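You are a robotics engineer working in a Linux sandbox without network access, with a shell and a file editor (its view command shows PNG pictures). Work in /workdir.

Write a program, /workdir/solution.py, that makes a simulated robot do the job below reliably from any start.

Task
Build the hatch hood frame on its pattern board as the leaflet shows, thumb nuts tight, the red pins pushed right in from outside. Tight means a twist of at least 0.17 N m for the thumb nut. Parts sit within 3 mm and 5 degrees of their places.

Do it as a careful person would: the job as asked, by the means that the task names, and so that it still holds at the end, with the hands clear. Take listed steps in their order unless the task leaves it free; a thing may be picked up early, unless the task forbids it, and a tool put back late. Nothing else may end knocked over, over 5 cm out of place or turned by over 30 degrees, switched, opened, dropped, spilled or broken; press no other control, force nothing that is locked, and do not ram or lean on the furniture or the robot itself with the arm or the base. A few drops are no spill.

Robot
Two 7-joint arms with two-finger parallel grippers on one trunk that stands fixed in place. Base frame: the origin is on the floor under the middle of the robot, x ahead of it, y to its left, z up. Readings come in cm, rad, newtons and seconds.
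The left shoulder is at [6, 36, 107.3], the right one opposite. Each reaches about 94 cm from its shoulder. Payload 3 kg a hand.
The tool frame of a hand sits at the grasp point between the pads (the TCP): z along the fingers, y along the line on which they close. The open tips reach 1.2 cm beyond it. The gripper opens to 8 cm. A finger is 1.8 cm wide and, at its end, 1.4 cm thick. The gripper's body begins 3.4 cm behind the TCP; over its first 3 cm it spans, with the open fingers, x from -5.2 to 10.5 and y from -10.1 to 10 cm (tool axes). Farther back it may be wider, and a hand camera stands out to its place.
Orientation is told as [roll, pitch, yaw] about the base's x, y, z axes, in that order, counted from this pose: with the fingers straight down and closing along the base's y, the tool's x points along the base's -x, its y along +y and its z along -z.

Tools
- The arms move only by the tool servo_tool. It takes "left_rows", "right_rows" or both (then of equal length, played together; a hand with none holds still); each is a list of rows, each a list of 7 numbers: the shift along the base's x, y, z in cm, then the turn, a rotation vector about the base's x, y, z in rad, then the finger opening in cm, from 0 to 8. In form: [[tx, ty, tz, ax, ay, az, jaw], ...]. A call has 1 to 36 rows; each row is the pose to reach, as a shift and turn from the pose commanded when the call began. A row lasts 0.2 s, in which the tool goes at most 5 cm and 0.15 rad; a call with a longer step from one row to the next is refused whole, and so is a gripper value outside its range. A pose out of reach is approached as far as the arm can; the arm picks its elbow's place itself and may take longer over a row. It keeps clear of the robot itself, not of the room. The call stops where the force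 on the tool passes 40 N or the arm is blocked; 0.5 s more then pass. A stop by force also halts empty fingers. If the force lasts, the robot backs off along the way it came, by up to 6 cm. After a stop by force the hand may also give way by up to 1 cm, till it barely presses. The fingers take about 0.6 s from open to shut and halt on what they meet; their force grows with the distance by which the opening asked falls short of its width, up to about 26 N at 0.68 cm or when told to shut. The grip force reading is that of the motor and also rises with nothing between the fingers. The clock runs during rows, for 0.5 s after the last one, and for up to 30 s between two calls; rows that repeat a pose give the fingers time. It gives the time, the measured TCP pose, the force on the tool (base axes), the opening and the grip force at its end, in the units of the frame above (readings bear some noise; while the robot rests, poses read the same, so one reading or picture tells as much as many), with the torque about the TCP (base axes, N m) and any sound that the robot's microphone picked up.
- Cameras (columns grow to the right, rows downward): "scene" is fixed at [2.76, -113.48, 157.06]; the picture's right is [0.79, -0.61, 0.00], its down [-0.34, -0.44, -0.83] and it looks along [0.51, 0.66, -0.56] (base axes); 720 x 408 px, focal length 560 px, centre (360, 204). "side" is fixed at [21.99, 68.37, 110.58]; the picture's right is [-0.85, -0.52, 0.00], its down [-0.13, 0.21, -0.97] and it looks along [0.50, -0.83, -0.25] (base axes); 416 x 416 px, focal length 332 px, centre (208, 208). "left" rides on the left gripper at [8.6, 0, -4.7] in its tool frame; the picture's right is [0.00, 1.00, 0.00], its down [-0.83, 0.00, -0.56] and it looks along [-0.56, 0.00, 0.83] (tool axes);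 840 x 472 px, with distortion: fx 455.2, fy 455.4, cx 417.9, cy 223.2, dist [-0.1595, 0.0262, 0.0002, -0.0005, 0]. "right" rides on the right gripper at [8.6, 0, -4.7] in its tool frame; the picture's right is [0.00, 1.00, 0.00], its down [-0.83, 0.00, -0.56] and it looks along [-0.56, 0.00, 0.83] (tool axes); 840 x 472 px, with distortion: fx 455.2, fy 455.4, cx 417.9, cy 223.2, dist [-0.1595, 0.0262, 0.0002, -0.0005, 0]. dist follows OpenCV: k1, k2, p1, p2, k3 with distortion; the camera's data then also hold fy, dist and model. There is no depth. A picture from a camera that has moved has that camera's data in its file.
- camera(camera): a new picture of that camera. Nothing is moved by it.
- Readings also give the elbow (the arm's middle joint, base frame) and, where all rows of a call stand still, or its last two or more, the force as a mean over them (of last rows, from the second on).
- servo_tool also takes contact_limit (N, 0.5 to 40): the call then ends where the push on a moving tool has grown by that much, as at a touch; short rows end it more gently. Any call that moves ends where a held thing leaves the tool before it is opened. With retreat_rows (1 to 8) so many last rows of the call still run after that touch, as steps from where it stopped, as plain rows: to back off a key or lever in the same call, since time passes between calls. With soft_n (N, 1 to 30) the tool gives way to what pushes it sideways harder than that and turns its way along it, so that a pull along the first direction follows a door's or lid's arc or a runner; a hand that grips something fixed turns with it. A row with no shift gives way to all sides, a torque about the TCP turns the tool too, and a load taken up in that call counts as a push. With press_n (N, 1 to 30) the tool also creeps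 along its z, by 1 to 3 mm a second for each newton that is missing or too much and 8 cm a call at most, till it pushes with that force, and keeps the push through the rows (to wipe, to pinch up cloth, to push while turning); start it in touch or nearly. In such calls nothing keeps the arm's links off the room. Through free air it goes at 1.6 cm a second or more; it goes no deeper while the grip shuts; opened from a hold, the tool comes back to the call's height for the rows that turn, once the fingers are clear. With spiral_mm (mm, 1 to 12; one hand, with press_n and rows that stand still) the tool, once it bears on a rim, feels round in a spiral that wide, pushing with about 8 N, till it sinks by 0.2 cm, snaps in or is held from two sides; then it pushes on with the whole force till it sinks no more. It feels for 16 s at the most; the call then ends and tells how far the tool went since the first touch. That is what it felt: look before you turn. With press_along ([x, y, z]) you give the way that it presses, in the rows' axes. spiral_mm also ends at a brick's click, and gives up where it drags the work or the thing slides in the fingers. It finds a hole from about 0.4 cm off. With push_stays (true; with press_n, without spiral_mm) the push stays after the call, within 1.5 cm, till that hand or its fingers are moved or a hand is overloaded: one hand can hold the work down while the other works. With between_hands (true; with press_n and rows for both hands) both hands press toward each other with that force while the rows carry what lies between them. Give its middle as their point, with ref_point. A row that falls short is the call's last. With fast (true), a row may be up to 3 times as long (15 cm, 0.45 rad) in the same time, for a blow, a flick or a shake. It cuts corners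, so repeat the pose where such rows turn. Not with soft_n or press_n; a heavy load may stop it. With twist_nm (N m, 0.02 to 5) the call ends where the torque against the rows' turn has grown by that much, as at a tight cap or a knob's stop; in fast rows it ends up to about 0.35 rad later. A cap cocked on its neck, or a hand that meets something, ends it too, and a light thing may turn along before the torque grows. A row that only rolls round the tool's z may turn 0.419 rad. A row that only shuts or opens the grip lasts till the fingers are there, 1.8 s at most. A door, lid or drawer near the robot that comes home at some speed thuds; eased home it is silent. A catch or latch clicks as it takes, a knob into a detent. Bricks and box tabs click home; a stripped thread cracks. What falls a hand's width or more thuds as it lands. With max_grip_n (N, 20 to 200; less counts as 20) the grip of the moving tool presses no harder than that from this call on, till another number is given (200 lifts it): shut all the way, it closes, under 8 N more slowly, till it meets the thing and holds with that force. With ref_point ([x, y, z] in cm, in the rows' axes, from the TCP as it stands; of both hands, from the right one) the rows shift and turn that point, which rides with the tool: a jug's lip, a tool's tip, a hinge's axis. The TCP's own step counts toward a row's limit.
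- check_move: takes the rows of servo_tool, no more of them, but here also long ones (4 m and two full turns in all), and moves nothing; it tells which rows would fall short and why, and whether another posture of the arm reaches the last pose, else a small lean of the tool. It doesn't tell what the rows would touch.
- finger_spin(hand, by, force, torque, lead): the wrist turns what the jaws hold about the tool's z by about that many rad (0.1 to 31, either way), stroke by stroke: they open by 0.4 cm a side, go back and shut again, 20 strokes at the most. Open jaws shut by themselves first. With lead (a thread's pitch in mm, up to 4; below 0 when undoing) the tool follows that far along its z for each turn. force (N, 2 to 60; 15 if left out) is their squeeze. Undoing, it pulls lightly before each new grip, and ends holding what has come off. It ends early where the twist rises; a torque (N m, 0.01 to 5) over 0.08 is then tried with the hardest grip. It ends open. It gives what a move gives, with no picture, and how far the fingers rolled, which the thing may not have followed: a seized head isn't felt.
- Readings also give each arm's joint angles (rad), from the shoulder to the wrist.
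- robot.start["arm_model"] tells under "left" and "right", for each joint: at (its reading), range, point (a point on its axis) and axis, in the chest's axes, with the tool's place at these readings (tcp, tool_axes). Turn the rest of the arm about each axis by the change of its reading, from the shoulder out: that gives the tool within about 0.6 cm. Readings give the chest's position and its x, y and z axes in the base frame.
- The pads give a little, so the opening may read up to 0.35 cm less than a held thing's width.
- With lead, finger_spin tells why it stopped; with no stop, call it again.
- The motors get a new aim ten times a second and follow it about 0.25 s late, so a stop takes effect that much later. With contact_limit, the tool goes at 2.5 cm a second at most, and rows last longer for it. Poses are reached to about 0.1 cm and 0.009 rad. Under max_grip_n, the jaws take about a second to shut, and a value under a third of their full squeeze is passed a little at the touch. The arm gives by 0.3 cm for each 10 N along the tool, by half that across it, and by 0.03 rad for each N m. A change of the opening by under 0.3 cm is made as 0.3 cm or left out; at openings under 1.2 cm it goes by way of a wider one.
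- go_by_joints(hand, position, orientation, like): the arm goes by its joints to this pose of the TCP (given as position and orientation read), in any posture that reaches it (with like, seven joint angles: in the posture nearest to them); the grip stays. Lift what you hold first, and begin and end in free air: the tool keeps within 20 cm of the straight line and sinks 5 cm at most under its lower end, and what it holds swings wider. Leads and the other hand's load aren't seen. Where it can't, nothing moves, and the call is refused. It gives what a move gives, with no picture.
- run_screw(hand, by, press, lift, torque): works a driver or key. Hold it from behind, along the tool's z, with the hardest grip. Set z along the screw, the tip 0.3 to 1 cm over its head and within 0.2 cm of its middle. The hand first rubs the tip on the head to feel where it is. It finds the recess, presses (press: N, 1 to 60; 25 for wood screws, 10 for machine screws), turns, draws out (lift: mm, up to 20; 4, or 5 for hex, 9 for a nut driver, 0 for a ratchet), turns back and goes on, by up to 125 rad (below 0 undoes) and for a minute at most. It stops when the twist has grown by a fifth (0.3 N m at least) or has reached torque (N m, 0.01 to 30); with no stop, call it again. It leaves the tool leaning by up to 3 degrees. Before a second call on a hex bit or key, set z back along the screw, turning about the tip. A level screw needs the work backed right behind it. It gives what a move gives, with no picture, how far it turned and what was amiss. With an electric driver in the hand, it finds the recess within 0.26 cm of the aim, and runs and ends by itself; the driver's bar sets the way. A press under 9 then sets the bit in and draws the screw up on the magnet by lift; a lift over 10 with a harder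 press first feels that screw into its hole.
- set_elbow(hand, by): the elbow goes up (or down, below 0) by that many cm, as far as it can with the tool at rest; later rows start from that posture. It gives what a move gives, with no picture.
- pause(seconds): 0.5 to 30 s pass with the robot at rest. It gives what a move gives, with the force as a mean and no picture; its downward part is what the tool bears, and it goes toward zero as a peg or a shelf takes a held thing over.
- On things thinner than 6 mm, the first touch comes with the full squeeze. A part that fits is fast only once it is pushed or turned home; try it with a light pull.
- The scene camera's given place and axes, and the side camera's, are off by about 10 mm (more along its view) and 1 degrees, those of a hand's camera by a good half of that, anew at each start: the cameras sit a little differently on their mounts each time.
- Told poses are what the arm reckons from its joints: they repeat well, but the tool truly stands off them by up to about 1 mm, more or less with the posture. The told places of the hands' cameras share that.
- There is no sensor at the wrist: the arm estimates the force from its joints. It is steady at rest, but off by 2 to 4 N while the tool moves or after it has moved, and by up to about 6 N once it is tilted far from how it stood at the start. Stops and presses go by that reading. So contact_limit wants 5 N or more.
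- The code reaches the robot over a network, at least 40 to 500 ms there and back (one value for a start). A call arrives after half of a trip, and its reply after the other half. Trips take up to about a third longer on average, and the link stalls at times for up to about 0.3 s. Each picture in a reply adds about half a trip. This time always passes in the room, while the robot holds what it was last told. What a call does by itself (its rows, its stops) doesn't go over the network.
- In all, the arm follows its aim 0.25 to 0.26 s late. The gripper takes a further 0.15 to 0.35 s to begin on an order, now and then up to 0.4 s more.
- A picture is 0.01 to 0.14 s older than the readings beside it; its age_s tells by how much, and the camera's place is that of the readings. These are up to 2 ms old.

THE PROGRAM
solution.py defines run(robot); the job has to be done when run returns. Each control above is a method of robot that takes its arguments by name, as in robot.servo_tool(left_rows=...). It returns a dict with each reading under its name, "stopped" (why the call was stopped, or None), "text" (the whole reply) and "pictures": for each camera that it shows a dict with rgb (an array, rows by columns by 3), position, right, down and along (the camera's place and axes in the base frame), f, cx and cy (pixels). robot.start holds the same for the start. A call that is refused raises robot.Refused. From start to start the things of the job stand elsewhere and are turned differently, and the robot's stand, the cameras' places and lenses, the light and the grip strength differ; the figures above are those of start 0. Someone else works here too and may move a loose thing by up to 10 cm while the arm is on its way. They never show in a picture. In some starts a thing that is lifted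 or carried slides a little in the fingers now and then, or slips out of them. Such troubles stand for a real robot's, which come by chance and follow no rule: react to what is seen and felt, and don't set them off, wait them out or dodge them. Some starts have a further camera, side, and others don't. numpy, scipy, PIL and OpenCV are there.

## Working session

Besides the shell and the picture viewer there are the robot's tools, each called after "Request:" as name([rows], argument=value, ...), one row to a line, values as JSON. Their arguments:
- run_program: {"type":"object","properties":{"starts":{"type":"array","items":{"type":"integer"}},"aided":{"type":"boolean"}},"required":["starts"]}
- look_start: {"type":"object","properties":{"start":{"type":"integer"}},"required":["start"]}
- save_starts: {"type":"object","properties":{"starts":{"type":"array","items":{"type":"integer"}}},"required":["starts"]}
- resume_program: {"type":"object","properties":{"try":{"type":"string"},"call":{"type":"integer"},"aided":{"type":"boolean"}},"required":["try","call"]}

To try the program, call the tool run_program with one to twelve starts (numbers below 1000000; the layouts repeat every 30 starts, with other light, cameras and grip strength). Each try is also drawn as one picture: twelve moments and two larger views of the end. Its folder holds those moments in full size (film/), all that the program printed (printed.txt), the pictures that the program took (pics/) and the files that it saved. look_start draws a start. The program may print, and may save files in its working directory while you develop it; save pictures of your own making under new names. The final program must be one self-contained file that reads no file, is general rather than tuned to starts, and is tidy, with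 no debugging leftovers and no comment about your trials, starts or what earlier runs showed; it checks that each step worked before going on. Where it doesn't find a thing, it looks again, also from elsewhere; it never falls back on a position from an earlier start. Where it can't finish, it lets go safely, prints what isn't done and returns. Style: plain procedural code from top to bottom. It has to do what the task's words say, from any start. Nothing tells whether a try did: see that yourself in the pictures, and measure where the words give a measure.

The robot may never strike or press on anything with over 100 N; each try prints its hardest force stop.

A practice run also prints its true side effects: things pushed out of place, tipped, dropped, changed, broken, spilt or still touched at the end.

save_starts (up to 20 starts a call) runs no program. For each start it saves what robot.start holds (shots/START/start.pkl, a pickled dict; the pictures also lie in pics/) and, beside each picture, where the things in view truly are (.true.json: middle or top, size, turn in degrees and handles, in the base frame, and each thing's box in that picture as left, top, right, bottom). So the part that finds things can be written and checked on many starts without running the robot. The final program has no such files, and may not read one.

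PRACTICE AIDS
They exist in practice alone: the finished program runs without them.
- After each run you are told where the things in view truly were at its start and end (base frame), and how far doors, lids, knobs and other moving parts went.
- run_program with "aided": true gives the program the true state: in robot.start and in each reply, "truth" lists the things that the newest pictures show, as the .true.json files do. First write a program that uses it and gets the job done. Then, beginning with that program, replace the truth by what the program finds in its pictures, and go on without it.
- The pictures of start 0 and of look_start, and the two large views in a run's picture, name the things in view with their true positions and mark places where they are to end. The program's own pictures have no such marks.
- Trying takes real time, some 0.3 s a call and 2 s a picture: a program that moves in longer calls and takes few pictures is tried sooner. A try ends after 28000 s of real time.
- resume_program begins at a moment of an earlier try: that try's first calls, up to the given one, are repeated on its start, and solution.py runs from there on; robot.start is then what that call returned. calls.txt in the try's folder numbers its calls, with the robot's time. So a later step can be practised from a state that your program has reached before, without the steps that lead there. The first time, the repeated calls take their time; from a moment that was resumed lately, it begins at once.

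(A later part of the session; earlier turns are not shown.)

```bash
cd /workdir && cat src/5_looking* src/6_planning*
```

```text
# ---------------------------------------------------------------- looking

def view_from(hand, picture):
    view = make_view(picture)
    view["hand"], view["eye"] = hand, view["told"] @ rig["camera_error"][hand]
    own, other = (robot_solids(h, tool(h), float(reading(h, "finger_gap"))) for h in (hand, OTHER[hand]))
    view["arms"] = own[:7] + other
    rig["view"][hand] = view
    return view


def look(hand):
    """A new view. The camera's told place is finer than the pose readings, so it also gives the hand's pose."""
    view = view_from(hand, command("camera", camera=hand)["pictures"][hand])
    offsets = rig["camera_offsets"][hand]
    offset = inv(read_pose(hand) @ CAMERA) @ view["told"]
    offsets.append(np.r_[offset[:3, 3], turn_between(np.eye(4), offset)])
    mean = np.mean(offsets[:12], axis=0)
    view["tool"] = view["told"] @ inv(CAMERA @ rigid(mean[:3], mean[3:]))
    rig["pose"][hand] = between_poses(tool(hand), view["tool"], 0.5)
    return view


def viewpoint(target, reach, yaw=0.0, lean=(0, 0, 0)):
    """The pose in which a hand's camera has the target in the middle of its picture, from that far."""
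    pose = hand_pose((0, 0, 0), yaw, lean)
    return shifted(pose, np.asarray(target) - transform(pose @ CAMERA, reach * Z))


def calibrate(views, guess):
    """Finds the board, and how each hand's camera truly sits, from views of the board."""
    for spread in ([0.8, 0.8, 0.8, 0.025], [0.3, 0.3, 0.3, 0.01], [0.1, 0.1, 0.1, 0.004]):
        def split(x):
            errors = {hand: rig["camera_error"][hand] @ rigid(x[4 + 6 * k:7 + 6 * k], x[7 + 6 * k:10 + 6 * k])
                      for k, hand in enumerate(HANDS)}
            return guess @ flat(*x[:4]), errors

        def place(x):
            pose, errors = split(x)
            return [view["eye"] @ inv(view["told"] @ errors[view["hand"]]) @ pose for view in views]

        camera_spread = 2 * ([spread[0]] * 3 + [spread[3] / 2] * 3)
        values, quality, _ = fit(SHAPES["board"], views, place, spread + camera_spread)
        guess, rig["camera_error"] = split(values)
        for view in views:
            view["eye"] = view["told"] @ rig["camera_error"][view["hand"]]
    return guess, quality


PAINTED = {"pad": [(x, y, 0.8) for x in (-11, -3, 0, 3, 11) for y in (-1, 1)],
           "batten": [(x, y, 0.8) for x in (-9, -5, 0, 5, 9) for y in (-0.4, 0.4)],
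           "nut": [(0.6 * sx, 0.6 * sy, 1.5) for sx, sy in CORNERS],
           "pin": [(x, y, 0) for x in (-2.0, -1.5) for y in (-0.3, 0.3)],
           "mount": [(x, y, PLATE_THICKNESS) for x in (-0.8, 1.2) for y in (-0.8, 0.8)],
           "weight": [(1.9 * sx, 1.9 * sy, 1.4) for sx, sy in CORNERS]}
HOLES = {"pad": [(s * STUD_X, 0, PAD_THICKNESS) for s in SIGNS], "batten": [(s * 11, 0, 1.05) for s in SIGNS],
         "mount": [(x, 0, PLATE_THICKNESS) for x in (0, 2.5)]}
COLOURS = {"pad": lambda r, g, b: (r > 1.25 * g) & (r < 2.3 * g) & (g > b),
           "batten": lambda r, g, b: (g > 140) & (b > 0.7 * r),
           "nut": lambda r, g, b: (g < 95) & (r < 1.4 * g),
           "pin": lambda r, g, b: (r > 1.8 * g) & (b > 0.75 * g),
           "weight": lambda r, g, b: (r > 1.8 * g) & (b > 0.75 * g),
           "mount": lambda r, g, b: (r < 1.5 * g) & (g < 1.3 * r) & (r < 1.7 * b)}


def solids_near(pose, *left_out):
    """The solids of the things that may hide something at this pose."""
    return [solid for thing in things
            if thing["kind"] not in ("board", "leaflet", "unseen") and not any(thing is one for one in left_out)
            and distance(thing["pose"], pose) < (40 if thing["kind"] == "bow" else 20)
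            for solid in solids_of(thing["kind"], thing["pose"])]


def colour_share(kind, views, pose, blockers):
    """The share of a few spots on a part that have its colour, times the share of its holes that look dark."""
    def colours(view, spots, cover=()):
        spots = transform(pose, spots)
        seen = transform(inv(view["eye"]), spots)
        free = in_picture(view, seen) & ~hidden(spots, view["eye"][:3, 3], [*view["arms"], *blockers, *cover], 0.05)
        return sample(smoothed(view), project(view, seen)[None])[0][free]

    if kind not in PAINTED:
        return 1.0
    painted, dark, own = [], [], solids_of(kind, pose @ rigid(-0.1 * Z))
    for view in views:
        painted += list(COLOURS[kind](*colours(view, PAINTED[kind]).T))
        for centre in HOLES.get(kind, ()) if pose[2, 2] > 0.9 else ():
            spots = colours(view, np.add(centre, [(0, 0, 0), (0, 0.7, 0), (0, -0.7, 0)]), own).mean(1)
            dark += [spots[0] < 0.8 * spots[1:].min()] if len(spots) == 3 else []
    return np.mean(painted or 0) * np.mean(dark + [True])


def nearest_views(views, pose, count):
    """The views that show a place best."""
    def rank(view):
        seen = transform(inv(view["eye"]), pose[:3, 3])
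        covered = hidden(pose[None, :3, 3], view["eye"][:3, 3], view["arms"], 0.5)[0]
        return norm(seen) * (1 if in_picture(view, seen, 25) and not covered else 3)
    return sorted(views, key=rank)[:count]


def resting_spread(kind):
    """How well the pose of a part that lies flat is known before it is measured."""
    return np.array([0.2, 0.2, 0.05, 0, 0, {"nut": 0, "pin": 0.06, "mount": 0.05}.get(kind, 0.015)])


def floor_under(point):
    """The height of the board, the rack or else the bench under a point."""
    for thing in things:
        at, half, _ = solids_of(thing["kind"], thing["pose"])[0]
        if thing["kind"] in ("board", "rack") and (np.abs(transform(inv(at), point)) < half)[:2].all():
            return at[2, 3] + half[2]
    return bench["top"]


def rested(kind, pose):
    """The pose, set exactly on the floor under it if it is nearly there."""
    bottom = min(transform(pose, CLOUDS[kind]), key=lambda point: point[2])
    drop = floor_under(bottom) - bottom[2] + 0.02 * (kind == "pin")
    return shifted(pose, drop * Z) if abs(drop) < 0.35 else pose


def candidates(kind, views, count):
    """Places where a thing of this kind may stand on the bench, each with its quality, the best first."""
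    yaws = {"nut": [0.0], "weight": [0.0], "pad": np.arange(-pi / 2, pi / 2, 0.02), "batten": np.arange(-pi / 2, pi / 2, 0.02),
            "rack": np.arange(-0.5, 0.5, 0.02)}.get(kind, np.arange(-pi, pi, 0.1))
    found = []
    for pose, _ in search(SHAPES[kind], views, bench_area(), bench["top"] + PIN_RADIUS * (kind == "pin"), yaws, count):
        blockers, best = solids_near(pose), nearest_views(views, pose, 4)
        if colour_share(kind, best, pose, blockers) > 0.1:
            pose, quality, seen = fit_pose(SHAPES[kind], best, pose, resting_spread(kind), blockers)
            found.append((quality * colour_share(kind, best, pose, blockers) * min(1, seen / 60), rested(kind, pose)))
    return sorted(found, key=lambda entry: -entry[0])


def tilts(rolls, pitches):
    return [rigid(turn=pitch * Y) @ rigid(turn=roll * X) for roll in rolls for pitch in pitches]


# How a part that has fallen may lie: its tilts, and the yaws that are tried with each.
TUMBLES = {"pad": (tilts((0, 0.3, -0.3, pi / 2, 2.95), np.arange(-6, 7) * 0.045), np.arange(0, 2 * pi, 0.04)),
           "batten": (tilts((0, 0.4, -0.4, pi / 2), np.arange(0, 1.1, 0.04)), np.arange(0, 2 * pi, 0.04)),
           "mount": (tilts((0, 0.35, -0.35, 1.4, -1.4, 1.75, -1.75, pi), np.arange(-5, 6) * 0.12) + tilts([0], [1.65]), np.arange(0, 2 * pi, 0.12)),
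           "nut": (tilts([0], (0, 0.3, 1.07, 1.3, 1.57, 2.85, pi)), np.arange(0, 2 * pi, 0.25)),
           "pin": (tilts([0], np.arange(-7, 8) * 0.2), np.arange(0, 2 * pi, 0.15)),
           "bow": (tilts(np.arange(-2, 3) * 0.08, (0, 0.1, 0.2, *np.arange(0.3, 1.9, 0.1))), np.arange(0, 2 * pi, 0.06))}


def solids_besides(part):
    return [solid for thing in things if thing is not part for solid in solids_of(thing["kind"], thing["pose"])]


def without_known(view, part):
    """The view with the edges of all other things blanked, and with those things hiding what is behind them."""
    mask = np.ones(view["image"].shape[:2], np.float32)
    for thing in (thing for thing in things if thing is not part):
        to_camera = inv(view["eye"]) @ thing["pose"]
        points, tangents = outline(SHAPES[thing["kind"]], inv(to_camera)[:3, 3])
        ends = np.stack([transform(to_camera, points + s * 0.2 * tangents) for s in SIGNS], 1)
        cv2.polylines(mask, np.rint(project(view, ends[in_picture(view, ends, -20).all(1)])).astype(np.int32), False, 0, 6)
    return {**view, "open": mask, "arms": view["arms"] + grown(solids_besides(part), -0.35)}


def in_colour_of(kind, view):
    """The view blurred wherever it is far from the colour of a part whose colour is telling."""
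    if kind not in ("nut", "pin", "batten"):
        return view
    image = smoothed(view)
    near = cv2.dilate(cv2.erode(np.float32(COLOURS[kind](*cv2.split(image))), np.ones((5, 5))), np.ones((21, 21)))
    near = cv2.blur(near, (9, 9))[..., None]
    return {**view, "image": near * image + (1 - near) * cv2.blur(image, (31, 31))}


def can_rest(part, pose):
    """Whether a part at this pose would touch something and be inside nothing."""
    points = transform(pose, CLOUDS[part["kind"]])
    return -0.45 < min(gap(solids_besides(part), points), points[:, 2].min() - bench["top"]) < 0.5


def tidied(kind, pose):
    """The pose with a round part's y axis level, and without a tilt that is too slight to be real."""
    if kind == "pin" and abs(pose[2, 0]) < 0.95:
        level = unit(cross(Z, pose[:3, 0]))
        pose = frame(pose[:3, 3], cross(pose[:3, 0], level), level)
    if tilt_of(pose) < 0.3 / RADII[kind]:
        pose = flat(*middle_of(kind, pose), yaw_of(pose)) @ rigid(-MIDDLES[kind])
    elif kind == "nut" and tilt_of(pose) < 2.8:
        pose = frame(pose[:3, 3], pose[:3, 2], cross(Z, pose[:3, 2]))
    return rested(kind, pose)


def level_axes(pose, about):
    """Axes that lie along those of the base at this point, in the frame of the pose."""
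    return inv(pose) @ rigid(about)


def refined(part, views, pose):
    """Fits a fallen part from a rough pose. Returns a rank, the quality and the pose."""
    kind, middle = part["kind"], middle_of(part["kind"], pose)
    spread, blockers = np.repeat([1, 1 / RADII[kind]], 3), solids_near(pose, part)
    for size in (0.25, 0.08):
        pose, quality, seen = fit_pose(SHAPES[kind], views, pose, size * spread, blockers, level_axes(pose, middle))
    usual = len(views) * len(outline(SHAPES[kind], np.array([9, 9, 30]))[0])
    quality *= colour_share(kind, views, pose, []) * min(1, seen / (0.35 * usual)) * can_rest(part, pose)
    note("  cand", quality, seen, usual, colour_share(kind, views, pose, []), can_rest(part, pose), p6(pose))
    return (quality - 0.6 * LEAST_QUALITY[kind]) * np.sqrt(seen), quality, pose


def fallen_candidates(part, views, area, lies, count):
    """Poses in which a part may have come to rest: where it was thought to be, or in the area with one of these tilts."""
    kind, top, surface = part["kind"], bench["top"], KDTree(CLOUDS[part["kind"]])
    tinted, scale, peaks = [in_colour_of(kind, view) for view in views], 4.5 if kind == "bow" else 7, []
    for levels in [(top, top + 4.2)] + [(top + 18, top + 21)] * (kind == "batten"):
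        peaks += search_tilted(SHAPES[kind], tinted, area, levels, lies, TUMBLES[kind][1], scale)
    tried, found = [], []
    for pose in [part["pose"]] + [pose for _, pose in sorted(peaks, key=lambda peak: -peak[0])[:250]]:
        if len(found) < count and all(surface.query(transform(inv(other) @ pose, CLOUDS[kind]))[0].max() > 0.5 for other in tried):
            tried.append(pose)
            best = nearest_views(views, rigid(middle_of(kind, pose)), 4)
            if colour_share(kind, best, pose, []) > 0.3:
                found.append(refined(part, best, pose))
    return found


def likeliest_pose(part, views, area):
    """How a part most likely lies in this area, and the quality of that. Tilts are tried unless it clearly lies flat."""
    views = [without_known(view, part) for view in views]
    found = fallen_candidates(part, views, area, [np.eye(4)], 6)
    if all(quality < 0.6 for _, quality, _ in found):
        found += fallen_candidates(part, views, area, TUMBLES[part["kind"]][0], 30)
    return max(found, key=lambda entry: entry[0], default=(0, 0, None))[1:]


# ---------------------------------------------------------------- choosing grips
# A grip holds the hand's pose in the part's frame, the width between the fingers, a cost, and its
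# use: to "fit" the part under the hand's own camera, to fit it "watched" by the other hand's
# camera, only to "shift" it to a better place, only to "drag" it there, or to "right" it after a fall.

def grip(point, width, use, yaw, pitch, roll=0.0, cost=0.0, tips=True, play=1.2):
    """With tips, the point gives the height of the lower corner of the finger tips."""
    pose = flat(*point, yaw) @ rigid(turn=roll * X) @ rigid(turn=pitch * Y) @ FINGERS_DOWN
    if tips:
        pose = shifted(pose, (1.2 * np.cos(pitch) + 0.9 * abs(np.sin(pitch))) * Z - 0.6 * pose[:3, 2] * (1, 1, 0))
    cost += 2 * (pitch ** 2 + roll ** 2) + 1.5 * (use == "watched") + 1.5 * max(0.0, 1.2 - play)
    return {"pose": pose, "width": width, "opening": width + play, "use": use, "cost": cost}


def grips_for(kind):
    pitches, found = np.arange(-6, 7) / 10, []
    for yaw, toward_camera in ((0.0, -1), (pi, 1)):
        if kind == "pad":
            found += [grip((toward_camera * x, 0, 0.2), 3.6, "fit" if 0 <= x <= 2.5 and pitch > -0.45 else "shift", yaw, pitch, cost=0.2 * abs(x), play=play)
                      for x in (0, 2.5, -3, 5, -5) for pitch in pitches[::2] for play in (1.2, 0.6)]
            found += [grip((s * 8.3, 0, PAD_THICKNESS + 0.1), 0.5, "drag", yaw + askew, pitch, cost=1.0)
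                      for s in SIGNS for askew in np.arange(2, 9) * pi / 10 for pitch in (-0.55, -0.42, -0.3, 0, 0.3)]
        if kind == "batten":
            found += [grip((toward_camera * x, 0, 0.2), 2.0, "fit" if 4 <= x <= 6 and pitch > -0.35 else "shift", yaw, pitch, cost=0.2 * abs(x - 4.5), play=play)
                      for x in (4.5, 6, 0, -4.5, 9, -9) for pitch in pitches[::2] for play in (1.2, 0.6)]
            found += [grip((s * 11.8, 0, 0.2), 2.0 + 1.5 * abs(askew), "drag", yaw + askew, pitch, cost=1.0 + abs(askew))
                      for s in SIGNS for askew in (0, 0.4, -0.4) for pitch in (-0.5, 0, 0.4, 0.7)]
        if kind == "mount":
            found += [grip((FORK_OFFSET, 0, 0.9), 2 * FORK_HALF_WIDTH, "fit" if yaw == 0 and pitch > -0.45 else "watched", yaw, pitch)
                      for pitch in np.arange(-5, 10) / 10]
            found += [grip((FORK_OFFSET, 0, 1.3), 2.72, "shift", yaw + pi / 2, pitch, cost=0.5) for pitch in np.arange(-5, 10) / 10]
            found += [grip((x, 0, z), width, "drag", yaw + askew, pitch, cost=1.0 + abs(askew)) for pitch in (0.45, 0.6, 0.75, 0.9)
                      for x, z, width, askew in [(-0.3, 0.1, 2.8 + abs(a), a) for a in (0, 0.35, -0.35)] + [(FORK_OFFSET, 1.3, 3.1, a) for a in (0.4, 0.8, 1.2, -0.4, -0.8, -1.2)]]
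            found += [grip((FORK_OFFSET + s * 1.9, 0, 0.8), 2.72, "drag", yaw + pi / 2, pitch, cost=2.0, play=5.0) for s in SIGNS for pitch in (0.6, 0.7, 0.8)]
        if kind == "pin":
            found += [grip((-1.75, 0, 0.12 - PIN_RADIUS), 2 * PIN_RADIUS, "fit" if yaw and pitch > 0 else "shift", yaw, pitch)
                      for pitch in np.arange(-3, 8) / 10]
            found += [grip((-0.09, 0, 0.12 - PIN_RADIUS), 4.93, "shift", yaw + pi / 2, pitch, cost=1.5, play=0.8) for pitch in pitches[2::2]]
        if kind == "bow":
            found += [grip((0, y, BOW_HEIGHT), 2.18, "watched", yaw + pi / 2, pitch, roll, 0.2 * abs(y), tips=False)
                      for y in (0, 2.75, -2.75) for pitch in (0, 0.15, -0.15, 0.3) for roll in np.arange(-5, 6) / 10
                      if y or abs(roll) < 0.25]
    if kind == "nut":
        found = [grip((0, 0, 1.9), 2.35, "fit", yaw, pitch, cost=8 * abs(pitch), tips=False)
                 for yaw in np.arange(16) * pi / 8 for pitch in (0, 0.25, -0.25, 0.35, -0.35)]
    return found


# Where a part can be pinched from any side: the point, the line on which the fingers close, and the width.
PINCHES = {"pad": [((x, 0, 0.6), line, width) for x in (0, 4, -4, 10.5, -10.5) for line, width in ((Y, 3.6), (Z, PAD_THICKNESS))],
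           "batten": [((x, 0, 0.5), line, width) for x in (0, 4, -4, 8, -8) for line, width in ((Y, 2.0), (Z, 1.05))],
           "mount": [((FORK_OFFSET, 0, 2.2), X, 2.72), ((FORK_OFFSET, 0, 2.0), Y, 2 * FORK_HALF_WIDTH),
                     *[((x, 0, 0.25), Y, 2.8) for x in (-0.4, 2.5, FORK_OFFSET)]],
           "nut": [((0, 0, 1.4), line, 2.35) for line in (X, Y, X + Y, X - Y)],
           "pin": [((-1.75, 0, 0), Y, 2 * PIN_RADIUS)],
           "bow": [((0, s * STUD_Y, 8.3), Y, 2.18) for s in SIGNS] + [((0, y, BOW_HEIGHT), X, 2.18) for y in (2.75, -2.75)]}


def righting_grips(kind):
    return [{"pose": frame(point, s * line) @ rigid(turn=pi / 2 * X) @ rigid(turn=angle * Y) @ rigid(-back * Z), "width": width,
             "opening": width + 1.2, "use": "right", "cost": 2 * back + 0.1 * norm(point - MIDDLES[kind])}
            for point, line, width in PINCHES[kind] for s in SIGNS for angle in np.arange(0, 2 * pi, 0.1) for back in (0, 0.5, 0.9)]


GRIPS = {kind: grips_for(kind) for kind in PINCHES}


def backed_off(pose, by=4.5):
    return pose @ rigid(-by * Z)


def strain(hand, pose, opening, points, way):
    """What it costs to have the open hand at this pose and to shift it by way; infinite if that can't be done."""
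    if not (reachable(hand, pose) and reachable(hand, shifted(pose, way)) and reachable(hand, backed_off(pose))):
        return np.inf
    least = np.inf
    for other in (pose, shifted(pose, way), backed_off(pose)):
        least = min(least, room(hand, other, opening, points))
        if least < 0:
            return np.inf
    _, wrist, span, _, bend = posture(hand, pose)
    return max(0.0, 0.8 - least) + 0.01 * span + 0.12 * max(0.0, span - 68) ** 2 + max(0.0, 0.3 - bend) + wrist[2, 1] ** 2 / 2 + 0.3 * crampedness(hand, pose)


def usable_grips(kind, place, pairs, surroundings):
    """The cost of each of these pairs of hand and grip number that is possible with the part at this place."""
    points = np.vstack([surroundings, transform(place["pose"], CLOUDS[kind])])
    grips = GRIPS[kind]
    costs = {(hand, k): grips[k]["cost"] / 2 + strain(hand, place["pose"] @ grips[k]["pose"], grips[k]["opening"], points, place["way"])
             for hand, k in pairs}
    return {pair: cost for pair, cost in costs.items() if cost < np.inf}


def first_usable(kind, place, pairs, surroundings):
    """As usable_grips, but goes through the pairs only until some are possible."""
    for k in range(0, min(len(pairs), 60), 10):
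        costs = usable_grips(kind, place, pairs[k:k + 10], surroundings)
        if costs:
            return costs
    return {}


def lies_free(kind, pose, points, margin):
    """Whether a part at this pose keeps the margin from all that stands higher than its bottom."""
    solids = solids_of(kind, pose)
    return gap(solids, points[points[:, 2] > lowest(solids) + 0.25]) > margin


def plan(part, goals, uses, stops=()):
    """The possible moves of a part: to one of the goals, or with stops to one from which a goal can be reached.

    A goal or stop holds a pose and the way from there to where the part is free. A move holds
    the cost, the part, the hand, the grip and the goal or stop. Uses tells which grips may fit the part.
    """
    kind, grips, points = part["kind"], GRIPS[part["kind"]], clouds(part)
    pairs = list(itertools.product(HANDS, range(len(grips))))
    fitting = [pair for pair in pairs if grips[pair[1]]["use"] in uses]
    if not stops:
        taking = usable_grips(kind, part, fitting, points)
        return [(taking[hand, k] + cost, part, hand, grips[k], goal)
                for goal in goals for (hand, k), cost in usable_grips(kind, goal, taking, points).items()]
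    ending, moves = {}, []
    for goal in goals:
        for pair, cost in usable_grips(kind, goal, fitting, points).items():
            ending[pair] = min(cost, ending.get(pair, np.inf))
    taking = usable_grips(kind, part, pairs, points) if ending else {}
    lifting = sorted((pair for pair in pairs if grips[pair[1]]["use"] != "drag"), key=lambda pair: grips[pair[1]]["cost"])
    for stop in stops if taking else ():
        if lies_free(kind, stop["pose"], points, 0.8):
            slides = (abs(stop["pose"][2, 3] - part["pose"][2, 3]) < 0.5 and norm(turn_between(part["pose"], stop["pose"])) < 0.5
                      and all(lies_free(kind, between_poses(part["pose"], stop["pose"], t), points, 0.3) for t in (0.3, 0.5, 0.7)))
            movers = [pair for pair in sorted(taking, key=taking.get) if slides or grips[pair[1]]["use"] != "drag"]
            arriving = first_usable(kind, stop, movers, points)
            leaving = first_usable(kind, stop, sorted(ending, key=ending.get) if arriving else [], points)
            if arriving and not leaving and not any(pair in taking for pair in lifting):
                leaving = first_usable(kind, stop, lifting, points)
            onward = min([cost + ending.get(pair, 20) for pair, cost in leaving.items()], default=np.inf)
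            moves += [(2 + taking[hand, k] + cost + onward, part, hand, grips[k], stop)
                      for (hand, k), cost in arriving.items() if leaving]
    return moves


def releases(part, grip):
    """Tilts that are nearer to upright than the part's, each with its cost and with how far the part falls when let go so."""
    kind, up, line = part["kind"], part["pose"][2, :3], grip["pose"][:3, 1]
    ups = [Z] + [transform(rigid(turn=angle * axis), up) for axis in (unit(cross(up, Z)), line, -line)
                 for angle in np.arange(0.6, 2.0, 0.1) if kind != "bow"]
    for new_up in ups:
        tilt = rigid(turn=unit(cross(new_up, Z)) * np.arccos(min(new_up[2], 1)))
        if tilt_of(tilt) < max(0.01, tilt_of(part["pose"]) - 0.6) and (tilt @ grip["pose"])[2, 2] < -0.35:
            solids = robot_solids("right", tilt @ grip["pose"], grip["opening"])
            fall = max(0.0, lowest(solids_of(kind, tilt)) - min(lowest(solids[:6]) - 0.1, lowest(solids[6:-4]) - 0.45))
            if fall <= (0 if kind == "bow" else 2.5):
                yield 4 * tilt_of(tilt) + 2 * fall, tilt, fall


def plan_righting(part):
    """Moves that set a fallen part down upright, or as nearly so as the hand can."""
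    kind, points, options, moves = part["kind"], clouds(part), [], []
    here = np.vstack([points, transform(part["pose"], CLOUDS[kind])])
    for grip in righting_grips(kind):
        costs = {hand: grip["cost"] + strain(hand, part["pose"] @ grip["pose"], grip["opening"], here, part["way"]) for hand in HANDS}
        if min(costs.values()) < np.inf:
            options += [(costs[hand] + cost, hand, grip, tilt, fall) for cost, tilt, fall in releases(part, grip)
                        for hand in HANDS if costs[hand] < np.inf]
    places = [stop["pose"] for stop in resting_places(part) if lies_free(kind, stop["pose"], points, 1.2)]
    for cost, hand, grip, tilt, fall in sorted(options, key=lambda option: option[0])[:150]:
        for place in places if len(moves) < 60 else ():
            pose = place @ rigid(MIDDLES[kind]) @ tilt @ rigid(-MIDDLES[kind])
            pose = shifted(pose, (lowest(solids_of(kind, place)) + fall - lowest(solids_of(kind, pose))) * Z)
            there = strain(hand, pose @ grip["pose"], grip["opening"], points, 2 * Z) + 0.02 * distance(pose, part["pose"])
            moves += [(cost + there, part, hand, grip, {"pose": pose, "way": 2 * Z})] * bool(there < np.inf)
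    return moves


def has_way(part, hand, grip, goal):
    """Whether the hand can get to the part, and on from there to the goal."""
    start, load = part["pose"] @ grip["pose"], solids_of(part["kind"], inv(grip["pose"]))
    if route(hand, parking_pose(hand), backed_off(start), grip["opening"], clouds(), fussy=False) is None:
        return False
    start, end = shifted(start, part["way"]), within_reach(hand, shifted(goal["pose"] @ grip["pose"], goal["way"] + 1.5 * Z))
    return grip["use"] == "drag" or route(hand, start, end, grip["width"], clouds(part), load, fussy=False) is not None


def resting_places(part):
    """Places where a part can be put down to be taken anew: near where it lies, on the board and beside it."""
    kind, board = part["kind"], bench["board"]
    on_board, yaws = [(-2, y) for y in (0, 4)], np.arange(8) * pi / 4
    beside = [(-18.5, y) for y in (-18, -6, 4, 14, 23)] + [(-6, -26), (-14, -40)]
    if kind in ("pad", "batten"):
        beside, yaws = [(x, y) for x in (-4, 0, 4) for y in (22, -24, -30)], [0, pi]
    if kind == "bow":
        on_board, beside = [(0, 0)], beside + [(x, y) for x in (-8, -2) for y in (21, 25, 29, -21)]
    centred = rigid({"mount": -2.7 * X, "pin": PIN_RADIUS * Z}.get(kind, 0 * X))
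    poses = [board @ flat(*spot, z, yaw) @ centred for spots, z in ((on_board, 0), (beside, -BOARD_THICKNESS))
             for spot in spots for yaw in yaws]
    if tilt_of(part["pose"]) < 0.01 and lowest(solids_of(kind, part["pose"])) < bench["top"] + 0.5:
        nearby = [shifted(part["pose"], (x, y, 0)) for x in (-9, -5, 0) for y in (-7.5, -5, -2.5, 0, 3, 6) if x or y]
        poses += [pose for pose in nearby if on_bench(transform(pose, CLOUDS[kind]))]
    if kind == "bow":
        poses = [pose for pose in poses if stands_on_both_feet(pose)]
    return [{"pose": pose, "way": 2 * Z} for pose in poses]


def stands_on_both_feet(bow):
    feet = transform(bow, [(1.5 * sx, sy * (STUD_Y + 1), 0) for sx, sy in CORNERS])
    return on_bench(feet) and all(abs(floor_under(foot) - foot[2]) < 0.2 for foot in feet)


def on_bench(points):
    """Whether the points lie within the part of the bench's top that the kit has been seen to cover."""
    return (points[:, :2] > bench["covered"][0]).all() and (points[:, :2] < bench["covered"][1]).all()
```

```bash
cd /workdir && cat src/7_survey* src/9_job*
```

```text
# ---------------------------------------------------------------- finding things

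KIT = {"weight": 1, "pad": 2, "batten": 3, "mount": 4, "pin": 4, "nut": 4}
LEAST_QUALITY = {"board": 0.35, "rack": 0.3, "weight": 0.2, "bow": 0.25, "pad": 0.22, "batten": 0.35, "mount": 0.3, "pin": 0.25, "nut": 0.18}


def add_thing(kind, pose, built=False):
    things.append({"kind": kind, "pose": pose, "built": built, "way": (3.3 if kind in ("pad", "bow") else 2.3) * Z})


def observe(hand, spots, reaches, earlier=(), steep=1.0, *left_out):
    """A view of the spots, from a free place that sees them well and otherwise than the earlier views, or None."""
    spots = np.atleast_2d(spots)
    target, points = spots.mean(0), obstacles(hand)
    blockers = solids_near(rigid(target), *left_out) + robot_solids(OTHER[hand], tool(OTHER[hand]), rig["opening"][OTHER[hand]])
    present_yaw, options = yaw_and_lean(hand, tool(hand))[0], []
    for reach, yaw, tilt in itertools.product(reaches, np.arange(-8, 8) * pi / 8, (-0.5, -0.25, 0.0, 0.25, 0.45)):
        pose = viewpoint(target, reach, yaw, transform(flat(0, 0, 0, yaw), tilt * Y))
        if reachable(hand, pose, 1.0):
            eye = pose @ CAMERA
            alike = max([eye[:3, 2] @ unit(target - view["eye"][:3, 3]) for view in earlier], default=0)
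            options.append((0.05 * reach + tilt ** 2 + 8 * posture(hand, pose)[1][2, 1] ** 2 + 2 * steep * eye[2, 2] + 2.5 * max(0, alike) ** 3
                            + 0.1 * abs(yaw_and_lean(hand, pose)[0] - present_yaw) + 0.5 * crampedness(hand, pose), pose))
    rated = []
    for cost, pose in sorted(options, key=lambda option: option[0]):
        if (len(rated) < 4 or cost < sorted(entry[0] for entry in rated)[3]) and room(hand, pose, 8.0, points) > 1.2:
            eye = pose @ CAMERA
            covered = hidden(spots, eye[:3, 3], blockers + robot_solids(hand, pose, 8.0)[:6], 0.3)
            share = np.mean(in_picture(rig["view"][hand], transform(inv(eye), spots), 30) & ~covered)
            rated += [(cost + 4 * (1 - share), pose)] if share > 0.3 else []
    for _, pose in sorted(rated, key=lambda option: option[0])[:4]:
        if route(hand, tool(hand), pose, rig["opening"][hand], points, fussy=False) is not None:
            travel(hand, pose)
            if rig["opening"][hand] < 8:
                set_fingers(hand, 8.0)
            return look(hand)
    return None


def nearer_hand(point):
    return min(HANDS, key=lambda hand: norm(point - SHOULDERS[hand]))


def find_board():
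    """Looks over the bench from high up. Returns the board's rough pose and the view that shows it."""
    for y in (-14, -32, 4):
        move("right", viewpoint((75, y, 75), 38, 0, 0.3 * Y), step=3.5)
        view = look("right")
        _, pose = max(((score, pose) for height in (72, 73.5, 75, 76.5, 78) for pose, score in
                       search(SHAPES["board"], [view], ((60, 95), (y - 26, y + 26)), height, np.arange(-0.3, 0.31, 0.02), 1, 3)),
                      key=lambda entry: entry[0])
        pose, quality, _ = fit_pose(SHAPES["board"], [view], pose, [0.5, 0.5, 0.8, 0.015, 0.015, 0.02])
        if quality > LEAST_QUALITY["board"]:
            return flat(*pose[:3, 3], yaw_of(pose)), view
    raise Trouble("the pattern board was not found")


def set_bench(board):
    """Starts the list of things with the board, the leaflet that leans behind it, and the room beside it that is yet unseen."""
    bench.update(board=board, top=board[2, 3] - BOARD_THICKNESS)
    things.clear()
    add_thing("board", board, built=True)
    add_thing("leaflet", board @ flat(14.2, 0, -0.9))
    add_thing("unseen", board)


def bench_area(middle=None, size=None):
    """The part of the bench that is searched: all of it, or a square about a point."""
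    x, y, _ = bench["board"][:3, 3]
    whole = np.array([(x - 27, x + 31), (y - 54, y + 48)])
    if middle is None:
        return whole
    return np.clip(np.add.outer(middle[:2], (-size, size)), whole[:, :1], whole[:, 1:])


def add_rack(views):
    quality, rack = candidates("rack", views, 3)[0]
    note("rack", quality, p6(rack))
    if quality < LEAST_QUALITY["rack"]:
        raise Trouble("the rack with the bows was not found")
    things[:] = [thing for thing in things if thing["kind"] != "unseen"]
    add_thing("rack", rack)
    for s in SIGNS:
        add_thing("bow", rack @ flat(0, s * 3.6, 0.8, pi / 2))


def overlaps(kind, pose):
    """Whether a part at this pose would be inside a known thing."""
    return any(gap(solids_of(kind, pose), transform(thing["pose"], CLOUDS[thing["kind"]])) < -0.25
               or thing["kind"] == kind and distance(thing["pose"], pose) < 1 for thing in things)


def add_loose_parts(views):
    for kind, number in KIT.items():
        for quality, pose in candidates(kind, views, 3 * number + 2):
            known = sum(thing["kind"] == kind for thing in things)
            if known < number and quality > LEAST_QUALITY[kind] and not overlaps(kind, pose):
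                add_thing(kind, pose)
    bench["covered"] = clouds()[:, :2].min(0), clouds()[:, :2].max(0)
    return [kind for kind, number in KIT.items() if kind != "weight" and sum(thing["kind"] == kind for thing in things) < number]


def views_over(hand, spots):
    """Views of these places on the bench, which are given from the middle of the board."""
    return [view for x, y in spots if (view := observe(hand, transform(bench["board"], (x, y, -1)), (25, 31, 37, 42)))]


def survey():
    """Finds the board, the true places of both cameras, and all parts."""
    high = max(108.0, *(tool(hand)[2, 3] for hand in HANDS))
    for hand in HANDS:
        look(hand)
        move(hand, shifted(tool(hand), (high - tool(hand)[2, 3]) * Z))
    move("left", hand_pose((66, 12, high)), hand_pose((60, 58, high)), step=3.5)
    board, view = find_board()
    set_bench(board)
    views = [view]
    for hand, side in zip(HANDS, (-1, 1)):
        for spot in ((-5, 4 * side, 0), (-6, 2 * side, 0), (-4, 6 * side, 0), (-7, 0, 0), (-6, 5 * side, 0)):
            own = [view for view in views if view["hand"] == hand]
            views += filter(None, [observe(hand, transform(board, spot), (20, 26), own, 0.3)])
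        if hand == "right":
            park(hand)
    board, quality = calibrate(views, board)
    note("calibrate", quality)
    if quality < LEAST_QUALITY["board"]:
        raise Trouble("the board could not be measured")
    set_bench(board)
    views += views_over("left", [(-6, 38), (2, 38)])
    add_rack(views)
    views += views_over("left", [(6, 22), (-2, 22), (-16, 26), (-17, 8)])
    park("left")
    views += views_over("right", [(-16, -8), (-16, -24), (-15, -40), (4, -40), (14, -34), (4, -25)])
    if add_loose_parts(views):
        views += look_over_bench()
        missing = add_loose_parts(views)
        if missing:
            raise Trouble(f"not all parts were found: {', '.join(missing)}")


def look_over_bench():
    """Views of all the bench, each from the hand on that side."""
    views = []
    for hand, ys in zip(HANDS, ((-42, -28, -12), (4, 20, 32))):
        park(OTHER[hand])
        views += views_over(hand, [(x, y) for y in ys for x in (-18, -4, 10)])
    return views


def views_round(spots, reaches, earlier, part):
    """Two new views of the spots from different sides, by the nearer hand if it can take them."""
    views, nearer = [], nearer_hand(np.mean(spots, 0))
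    for hand in (nearer, OTHER[nearer]):
        if not views:
            park(OTHER[hand])
            for _ in range(2):
                views += filter(None, [observe(hand, spots, reaches, earlier + views, 0.6, part)])
    return views


def find_again(part):
    """Looks for a part that is not where it was thought to be: first near there, and then ever farther off.

    What is found has to bear a closer look. Returns the hand that took that look.
    """
    kind, radius, last, views = part["kind"], RADII[part["kind"]], part["pose"], []
    spot = middle_of(kind, last) * (1, 1, 0) + bench["top"] * Z
    for size in (12, 22, 99):
        square = [spot + 0.4 * (size + radius) * np.array([sx, sy, 0]) for sx, sy in CORNERS]
        views += views_round(square, (25, 31, 37, 42), views, part) if size < 99 else look_over_bench()
        quality, pose = likeliest_pose(part, views, bench_area(spot, size + radius))
        if quality > 0.7 * LEAST_QUALITY[kind]:
            part["pose"] = pose
            spots = transform(pose, CLOUDS[kind][np.linspace(0, len(CLOUDS[kind]) - 1, 12).astype(int)])
            close = views_round(spots, 15 + radius + np.array([0, 5, 10, 16]), [], part)
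            views += close
            quality, pose = likeliest_pose(part, views, bench_area(middle_of(kind, pose), radius + 3))
            note("found", kind, quality, p6(pose if quality else np.eye(4)))
            if close and quality > LEAST_QUALITY[kind]:
                part["pose"] = tidied(kind, pose)
                return close[-1]["hand"]
            part["pose"] = last
    raise Trouble(f"a {kind} was lost")


# ---------------------------------------------------------------- the job

PLACES = [(1, 1), (1, -1), (-1, 1), (-1, -1)]
STEPS = ([("pad", 0, -1), ("pad", 0, 1)] + [(kind, *place) for kind in ("mount", "nut") for place in PLACES]
         + [("bow", 1, 0), ("bow", -1, 0)] + [("pin", *place) for place in PLACES] + [("batten", 0, sy) for sy in (1, 0, -1)])


def built(kind, near):
    """The built part of this kind that is nearest to a place on the board."""
    return min((thing for thing in things if thing["kind"] == kind and thing["built"]),
               key=lambda thing: norm(thing["pose"][:3, 3] - transform(bench["board"], near)))


def goals_for(kind, sx, sy):
    """The poses in which a part may fill its place, by the parts that it sits on, and the way out from there."""
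    board, stud = bench["board"], (sx * STUD_X, sy * STUD_Y, PAD_THICKNESS)
    if kind == "pad":
        return [{"pose": board @ flat(0, sy * STUD_Y, 0, yaw), "way": 3.5 * Z, "aside": (0, -4.5 * sy, 1.5)} for yaw in (0, pi)]
    if kind == "mount":
        pose, pad = board @ flat(*stud, (sx < 0) * pi), built("pad", stud)["pose"]
        misses = transform(pad, [(s * 8.3, 0, PAD_THICKNESS) for s in SIGNS]) - transform(pose, 2.5 * X)
        return [{"pose": shifted(pose, min(misses, key=norm) / 2), "way": 2.3 * Z}]
    if kind == "nut":
        return [{"pose": board @ rigid(stud) @ rigid(1.3 * Z), "way": 1.0 * Z}]
    if kind == "bow":
        left, right = (transform(built("mount", (sx * STUD_X, s * STUD_Y, 0))["pose"], (FORK_OFFSET, 0, PLATE_THICKNESS)) for s in SIGNS)
        return [{"pose": frame((left + right) / 2, Z, s * (left - right)), "way": 3.3 * Z} for s in SIGNS]
    if kind == "pin":
        side = sx * sy
        pose = built("mount", stud)["pose"] @ flat(FORK_OFFSET, side * FORK_HALF_WIDTH, PIN_HEIGHT, -side * pi / 2)
        return [{"pose": pose @ rigid(turn=roll * X), "way": -2.9 * pose[:3, 0]} for roll in np.arange(-7, 8) / 10]
    pegs = []
    for s in SIGNS:
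        bow = built("bow", (s * 11, 0, 0))["pose"]
        x, y, _ = transform(bow, (0, sy * PEG_SPACING * np.sign(bow[:3, 1] @ board[:3, 1]), BOW_HEIGHT + 1))
        pegs.append(np.array([x, y, board[2, 3] + PAD_THICKNESS + PLATE_THICKNESS + BOW_HEIGHT + 1]))
    return [{"pose": frame(np.mean(pegs, 0), Z, s * cross(Z, pegs[0] - pegs[1])), "way": 2 * Z} for s in SIGNS]


def choose(parts, goals, failed):
    """The best next move: straight to a goal, else to a resting place, else to right a fallen part.

    Fitting under the hand's own camera comes first. A grip like one that has failed counts for less.
    """
    def cost_of(option):
        cost, _, hand, grip, _ = option
        alike = sum(hand == other and norm(turn_between(grip["pose"], pose)) < 0.25 for other, pose in failed)
        return cost + 0.4 * alike ** 2 if alike < 3 else np.inf

    for uses, relay in [*itertools.product((["fit"], ["fit", "watched"]), (False, True)), ([], True)]:
        if uses:
            moves = [option for part in parts for option in plan(part, goals, uses, resting_places(part) if relay else ())]
        else:
            moves = [option for part in parts if tilt_of(part["pose"]) > 0.01 for option in plan_righting(part)]
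        for option in sorted(moves, key=cost_of)[:25]:
            if cost_of(option) < np.inf and has_way(*option[1:]):
                return option[1:]
    return None


def check_built(part, viewer, pose):
    """Measures a part that has been let go, and counts it as built if it sits at the pose."""
    kind, about, views = part["kind"], pose[:3, 3], [look(viewer)]
    if kind == "bow":
        park(OTHER[viewer])
        spots = transform(pose, [(0, s * 9, z) for s in SIGNS for z in (3, 16)])
        views += filter(None, [observe(viewer, spots, (25, 31, 37), views, 0.3, part)])
    if kind in ("nut", "pin"):
        part["pose"] = pose
    spread = np.array([0.1, 0.1, 0.05, 0.03 if kind == "pin" else 0.005, 0.005, 0.02])
    seen = measure(part, [anchor(view, about) for view in views], np.eye(4), spread, spread * (4, 4, 10, 6, 6, 3))
    note("built", kind, seen, *misfit(part, pose))
    show_truth(kind)
    if not seen or not sits_at(part, pose):
        raise Trouble(f"the {kind} does not sit right")
    if kind in ("pad", "mount"):
        offset = inv(pose) @ part["pose"]
        part["pose"] = pose @ flat(*offset[:2, 3], 0, yaw_of(offset))
    elif kind != "bow":
        part["pose"] = pose
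    part["built"] = True


def finish(part, viewer, goal):
    """Tightens a part that has been put in if it is a nut, and checks it."""
    pose = goal["pose"]
    if part["kind"] == "nut":
        pose = part["pose"] = shifted(pose, -0.8 * Z)
        viewer = tighten(part)
    check_built(part, viewer, pose)


def carry_out(part, hand, grip, goal, final):
    """Takes a part to its goal, or to a stop on the way there."""
    park(OTHER[hand])
    take(part, hand, grip)
    if final:
        fit_in(part, hand, grip, goal)
        finish(part, OTHER[hand] if part["kind"] == "bow" else hand, goal)
    else:
        put_down(part, hand, grip, goal["pose"])
        if grip["use"] == "right":
            find_again(part)
        else:
            measure_resting(part, hand, grip)


def recover(part, goal, may_stay):
    """After a mishap, frees the hands and finds the part. If it is at the goal after all, it is finished there."""
    for hand in HANDS:
        empty(hand)
    viewer = find_again(part)
    shift, turn = misfit(part, goal["pose"]) if goal else (9 * X, 9 * X)
    way = unit(goal["way"]) if goal else Z
    if norm(cross(shift, way)) < 0.45 and norm(turn) < 0.2 and -2.2 < shift @ way < 1.2:
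        if part["kind"] == "nut" or may_stay and abs(shift @ way) < 0.35:
            finish(part, viewer, goal)
        elif part["kind"] == "pin":
            part.update(pose=shifted(goal["pose"], -(shift @ way) * way), way=goal["way"])


def build(kind, sx, sy):
    """Fills one place of the frame. A part that has been handled is kept to, as it may lie in the way."""
    loose = [thing for thing in things if thing["kind"] == kind and not thing["built"]]
    goals, failed, part, goal, mishaps = goals_for(kind, sx, sy), [], None, None, 0
    for _ in range(16):
        try:
            if mishaps:
                recover(part, goal, mishaps == 1)
                mishaps = 0
            else:
                choice = part and choose([part], goals, failed) or choose(loose, goals, failed)
                if choice is None:
                    break
                part, hand, grip, target = choice
                goal = target if any(target is one for one in goals) else None
                note("=====plan", kind, sx, sy, hand, grip["use"], p6(grip["pose"]), "from", p6(part["pose"]), "to", p6(target["pose"]), goal is None)
                carry_out(part, hand, grip, target, goal is not None)
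        except Trouble as trouble:
            print(f"Trying again, as {trouble}.")
            note("TROUBLE", trouble)
            show_truth(kind)
            save_state("t%d" % rig["readings"]["time_s"])
            failed += [] if mishaps else [(hand, grip["pose"])]
            mishaps += 1
        if part["built"]:
            return
        if mishaps > 3:
            break
    raise Trouble(f"no way was found to fit a {kind}")


def withdraw():
    """Sets down what is held and takes the hands clear."""
    for action, hand in itertools.product((empty, park), HANDS):
        try:
            action(hand)
        except Trouble as trouble:
            print(f"The {hand} hand stays where it is, as {trouble}.")


def run(robot):
    rig.update(robot=robot, readings=dict(robot.start), view={}, opening=dict.fromkeys(HANDS, 8.0),
               held=dict.fromkeys(HANDS), camera_error=dict.fromkeys(HANDS, np.eye(4)),
               drift=dict.fromkeys(HANDS, np.zeros(3)), camera_offsets={hand: [] for hand in HANDS})
    rig["pose"] = {hand: read_pose(hand) for hand in HANDS}
    things.clear()
    done = 0
    try:
        survey()
        save_state("s0")
        for step in STEPS:
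            build(*step)
            done += 1
            save_state("s%d" % done)
        print("The frame is built.")
    except Exception as error:
        note("CRASH", __import__("traceback").format_exc())
        save_state("crash")
        left = [kind for kind, _, _ in STEPS[done:]]
        print(f"Stopped, as {error}. Not fitted:", ", ".join(f"{left.count(kind)} x {kind}" for kind in dict.fromkeys(left)))
    if things:
        withdraw()
```

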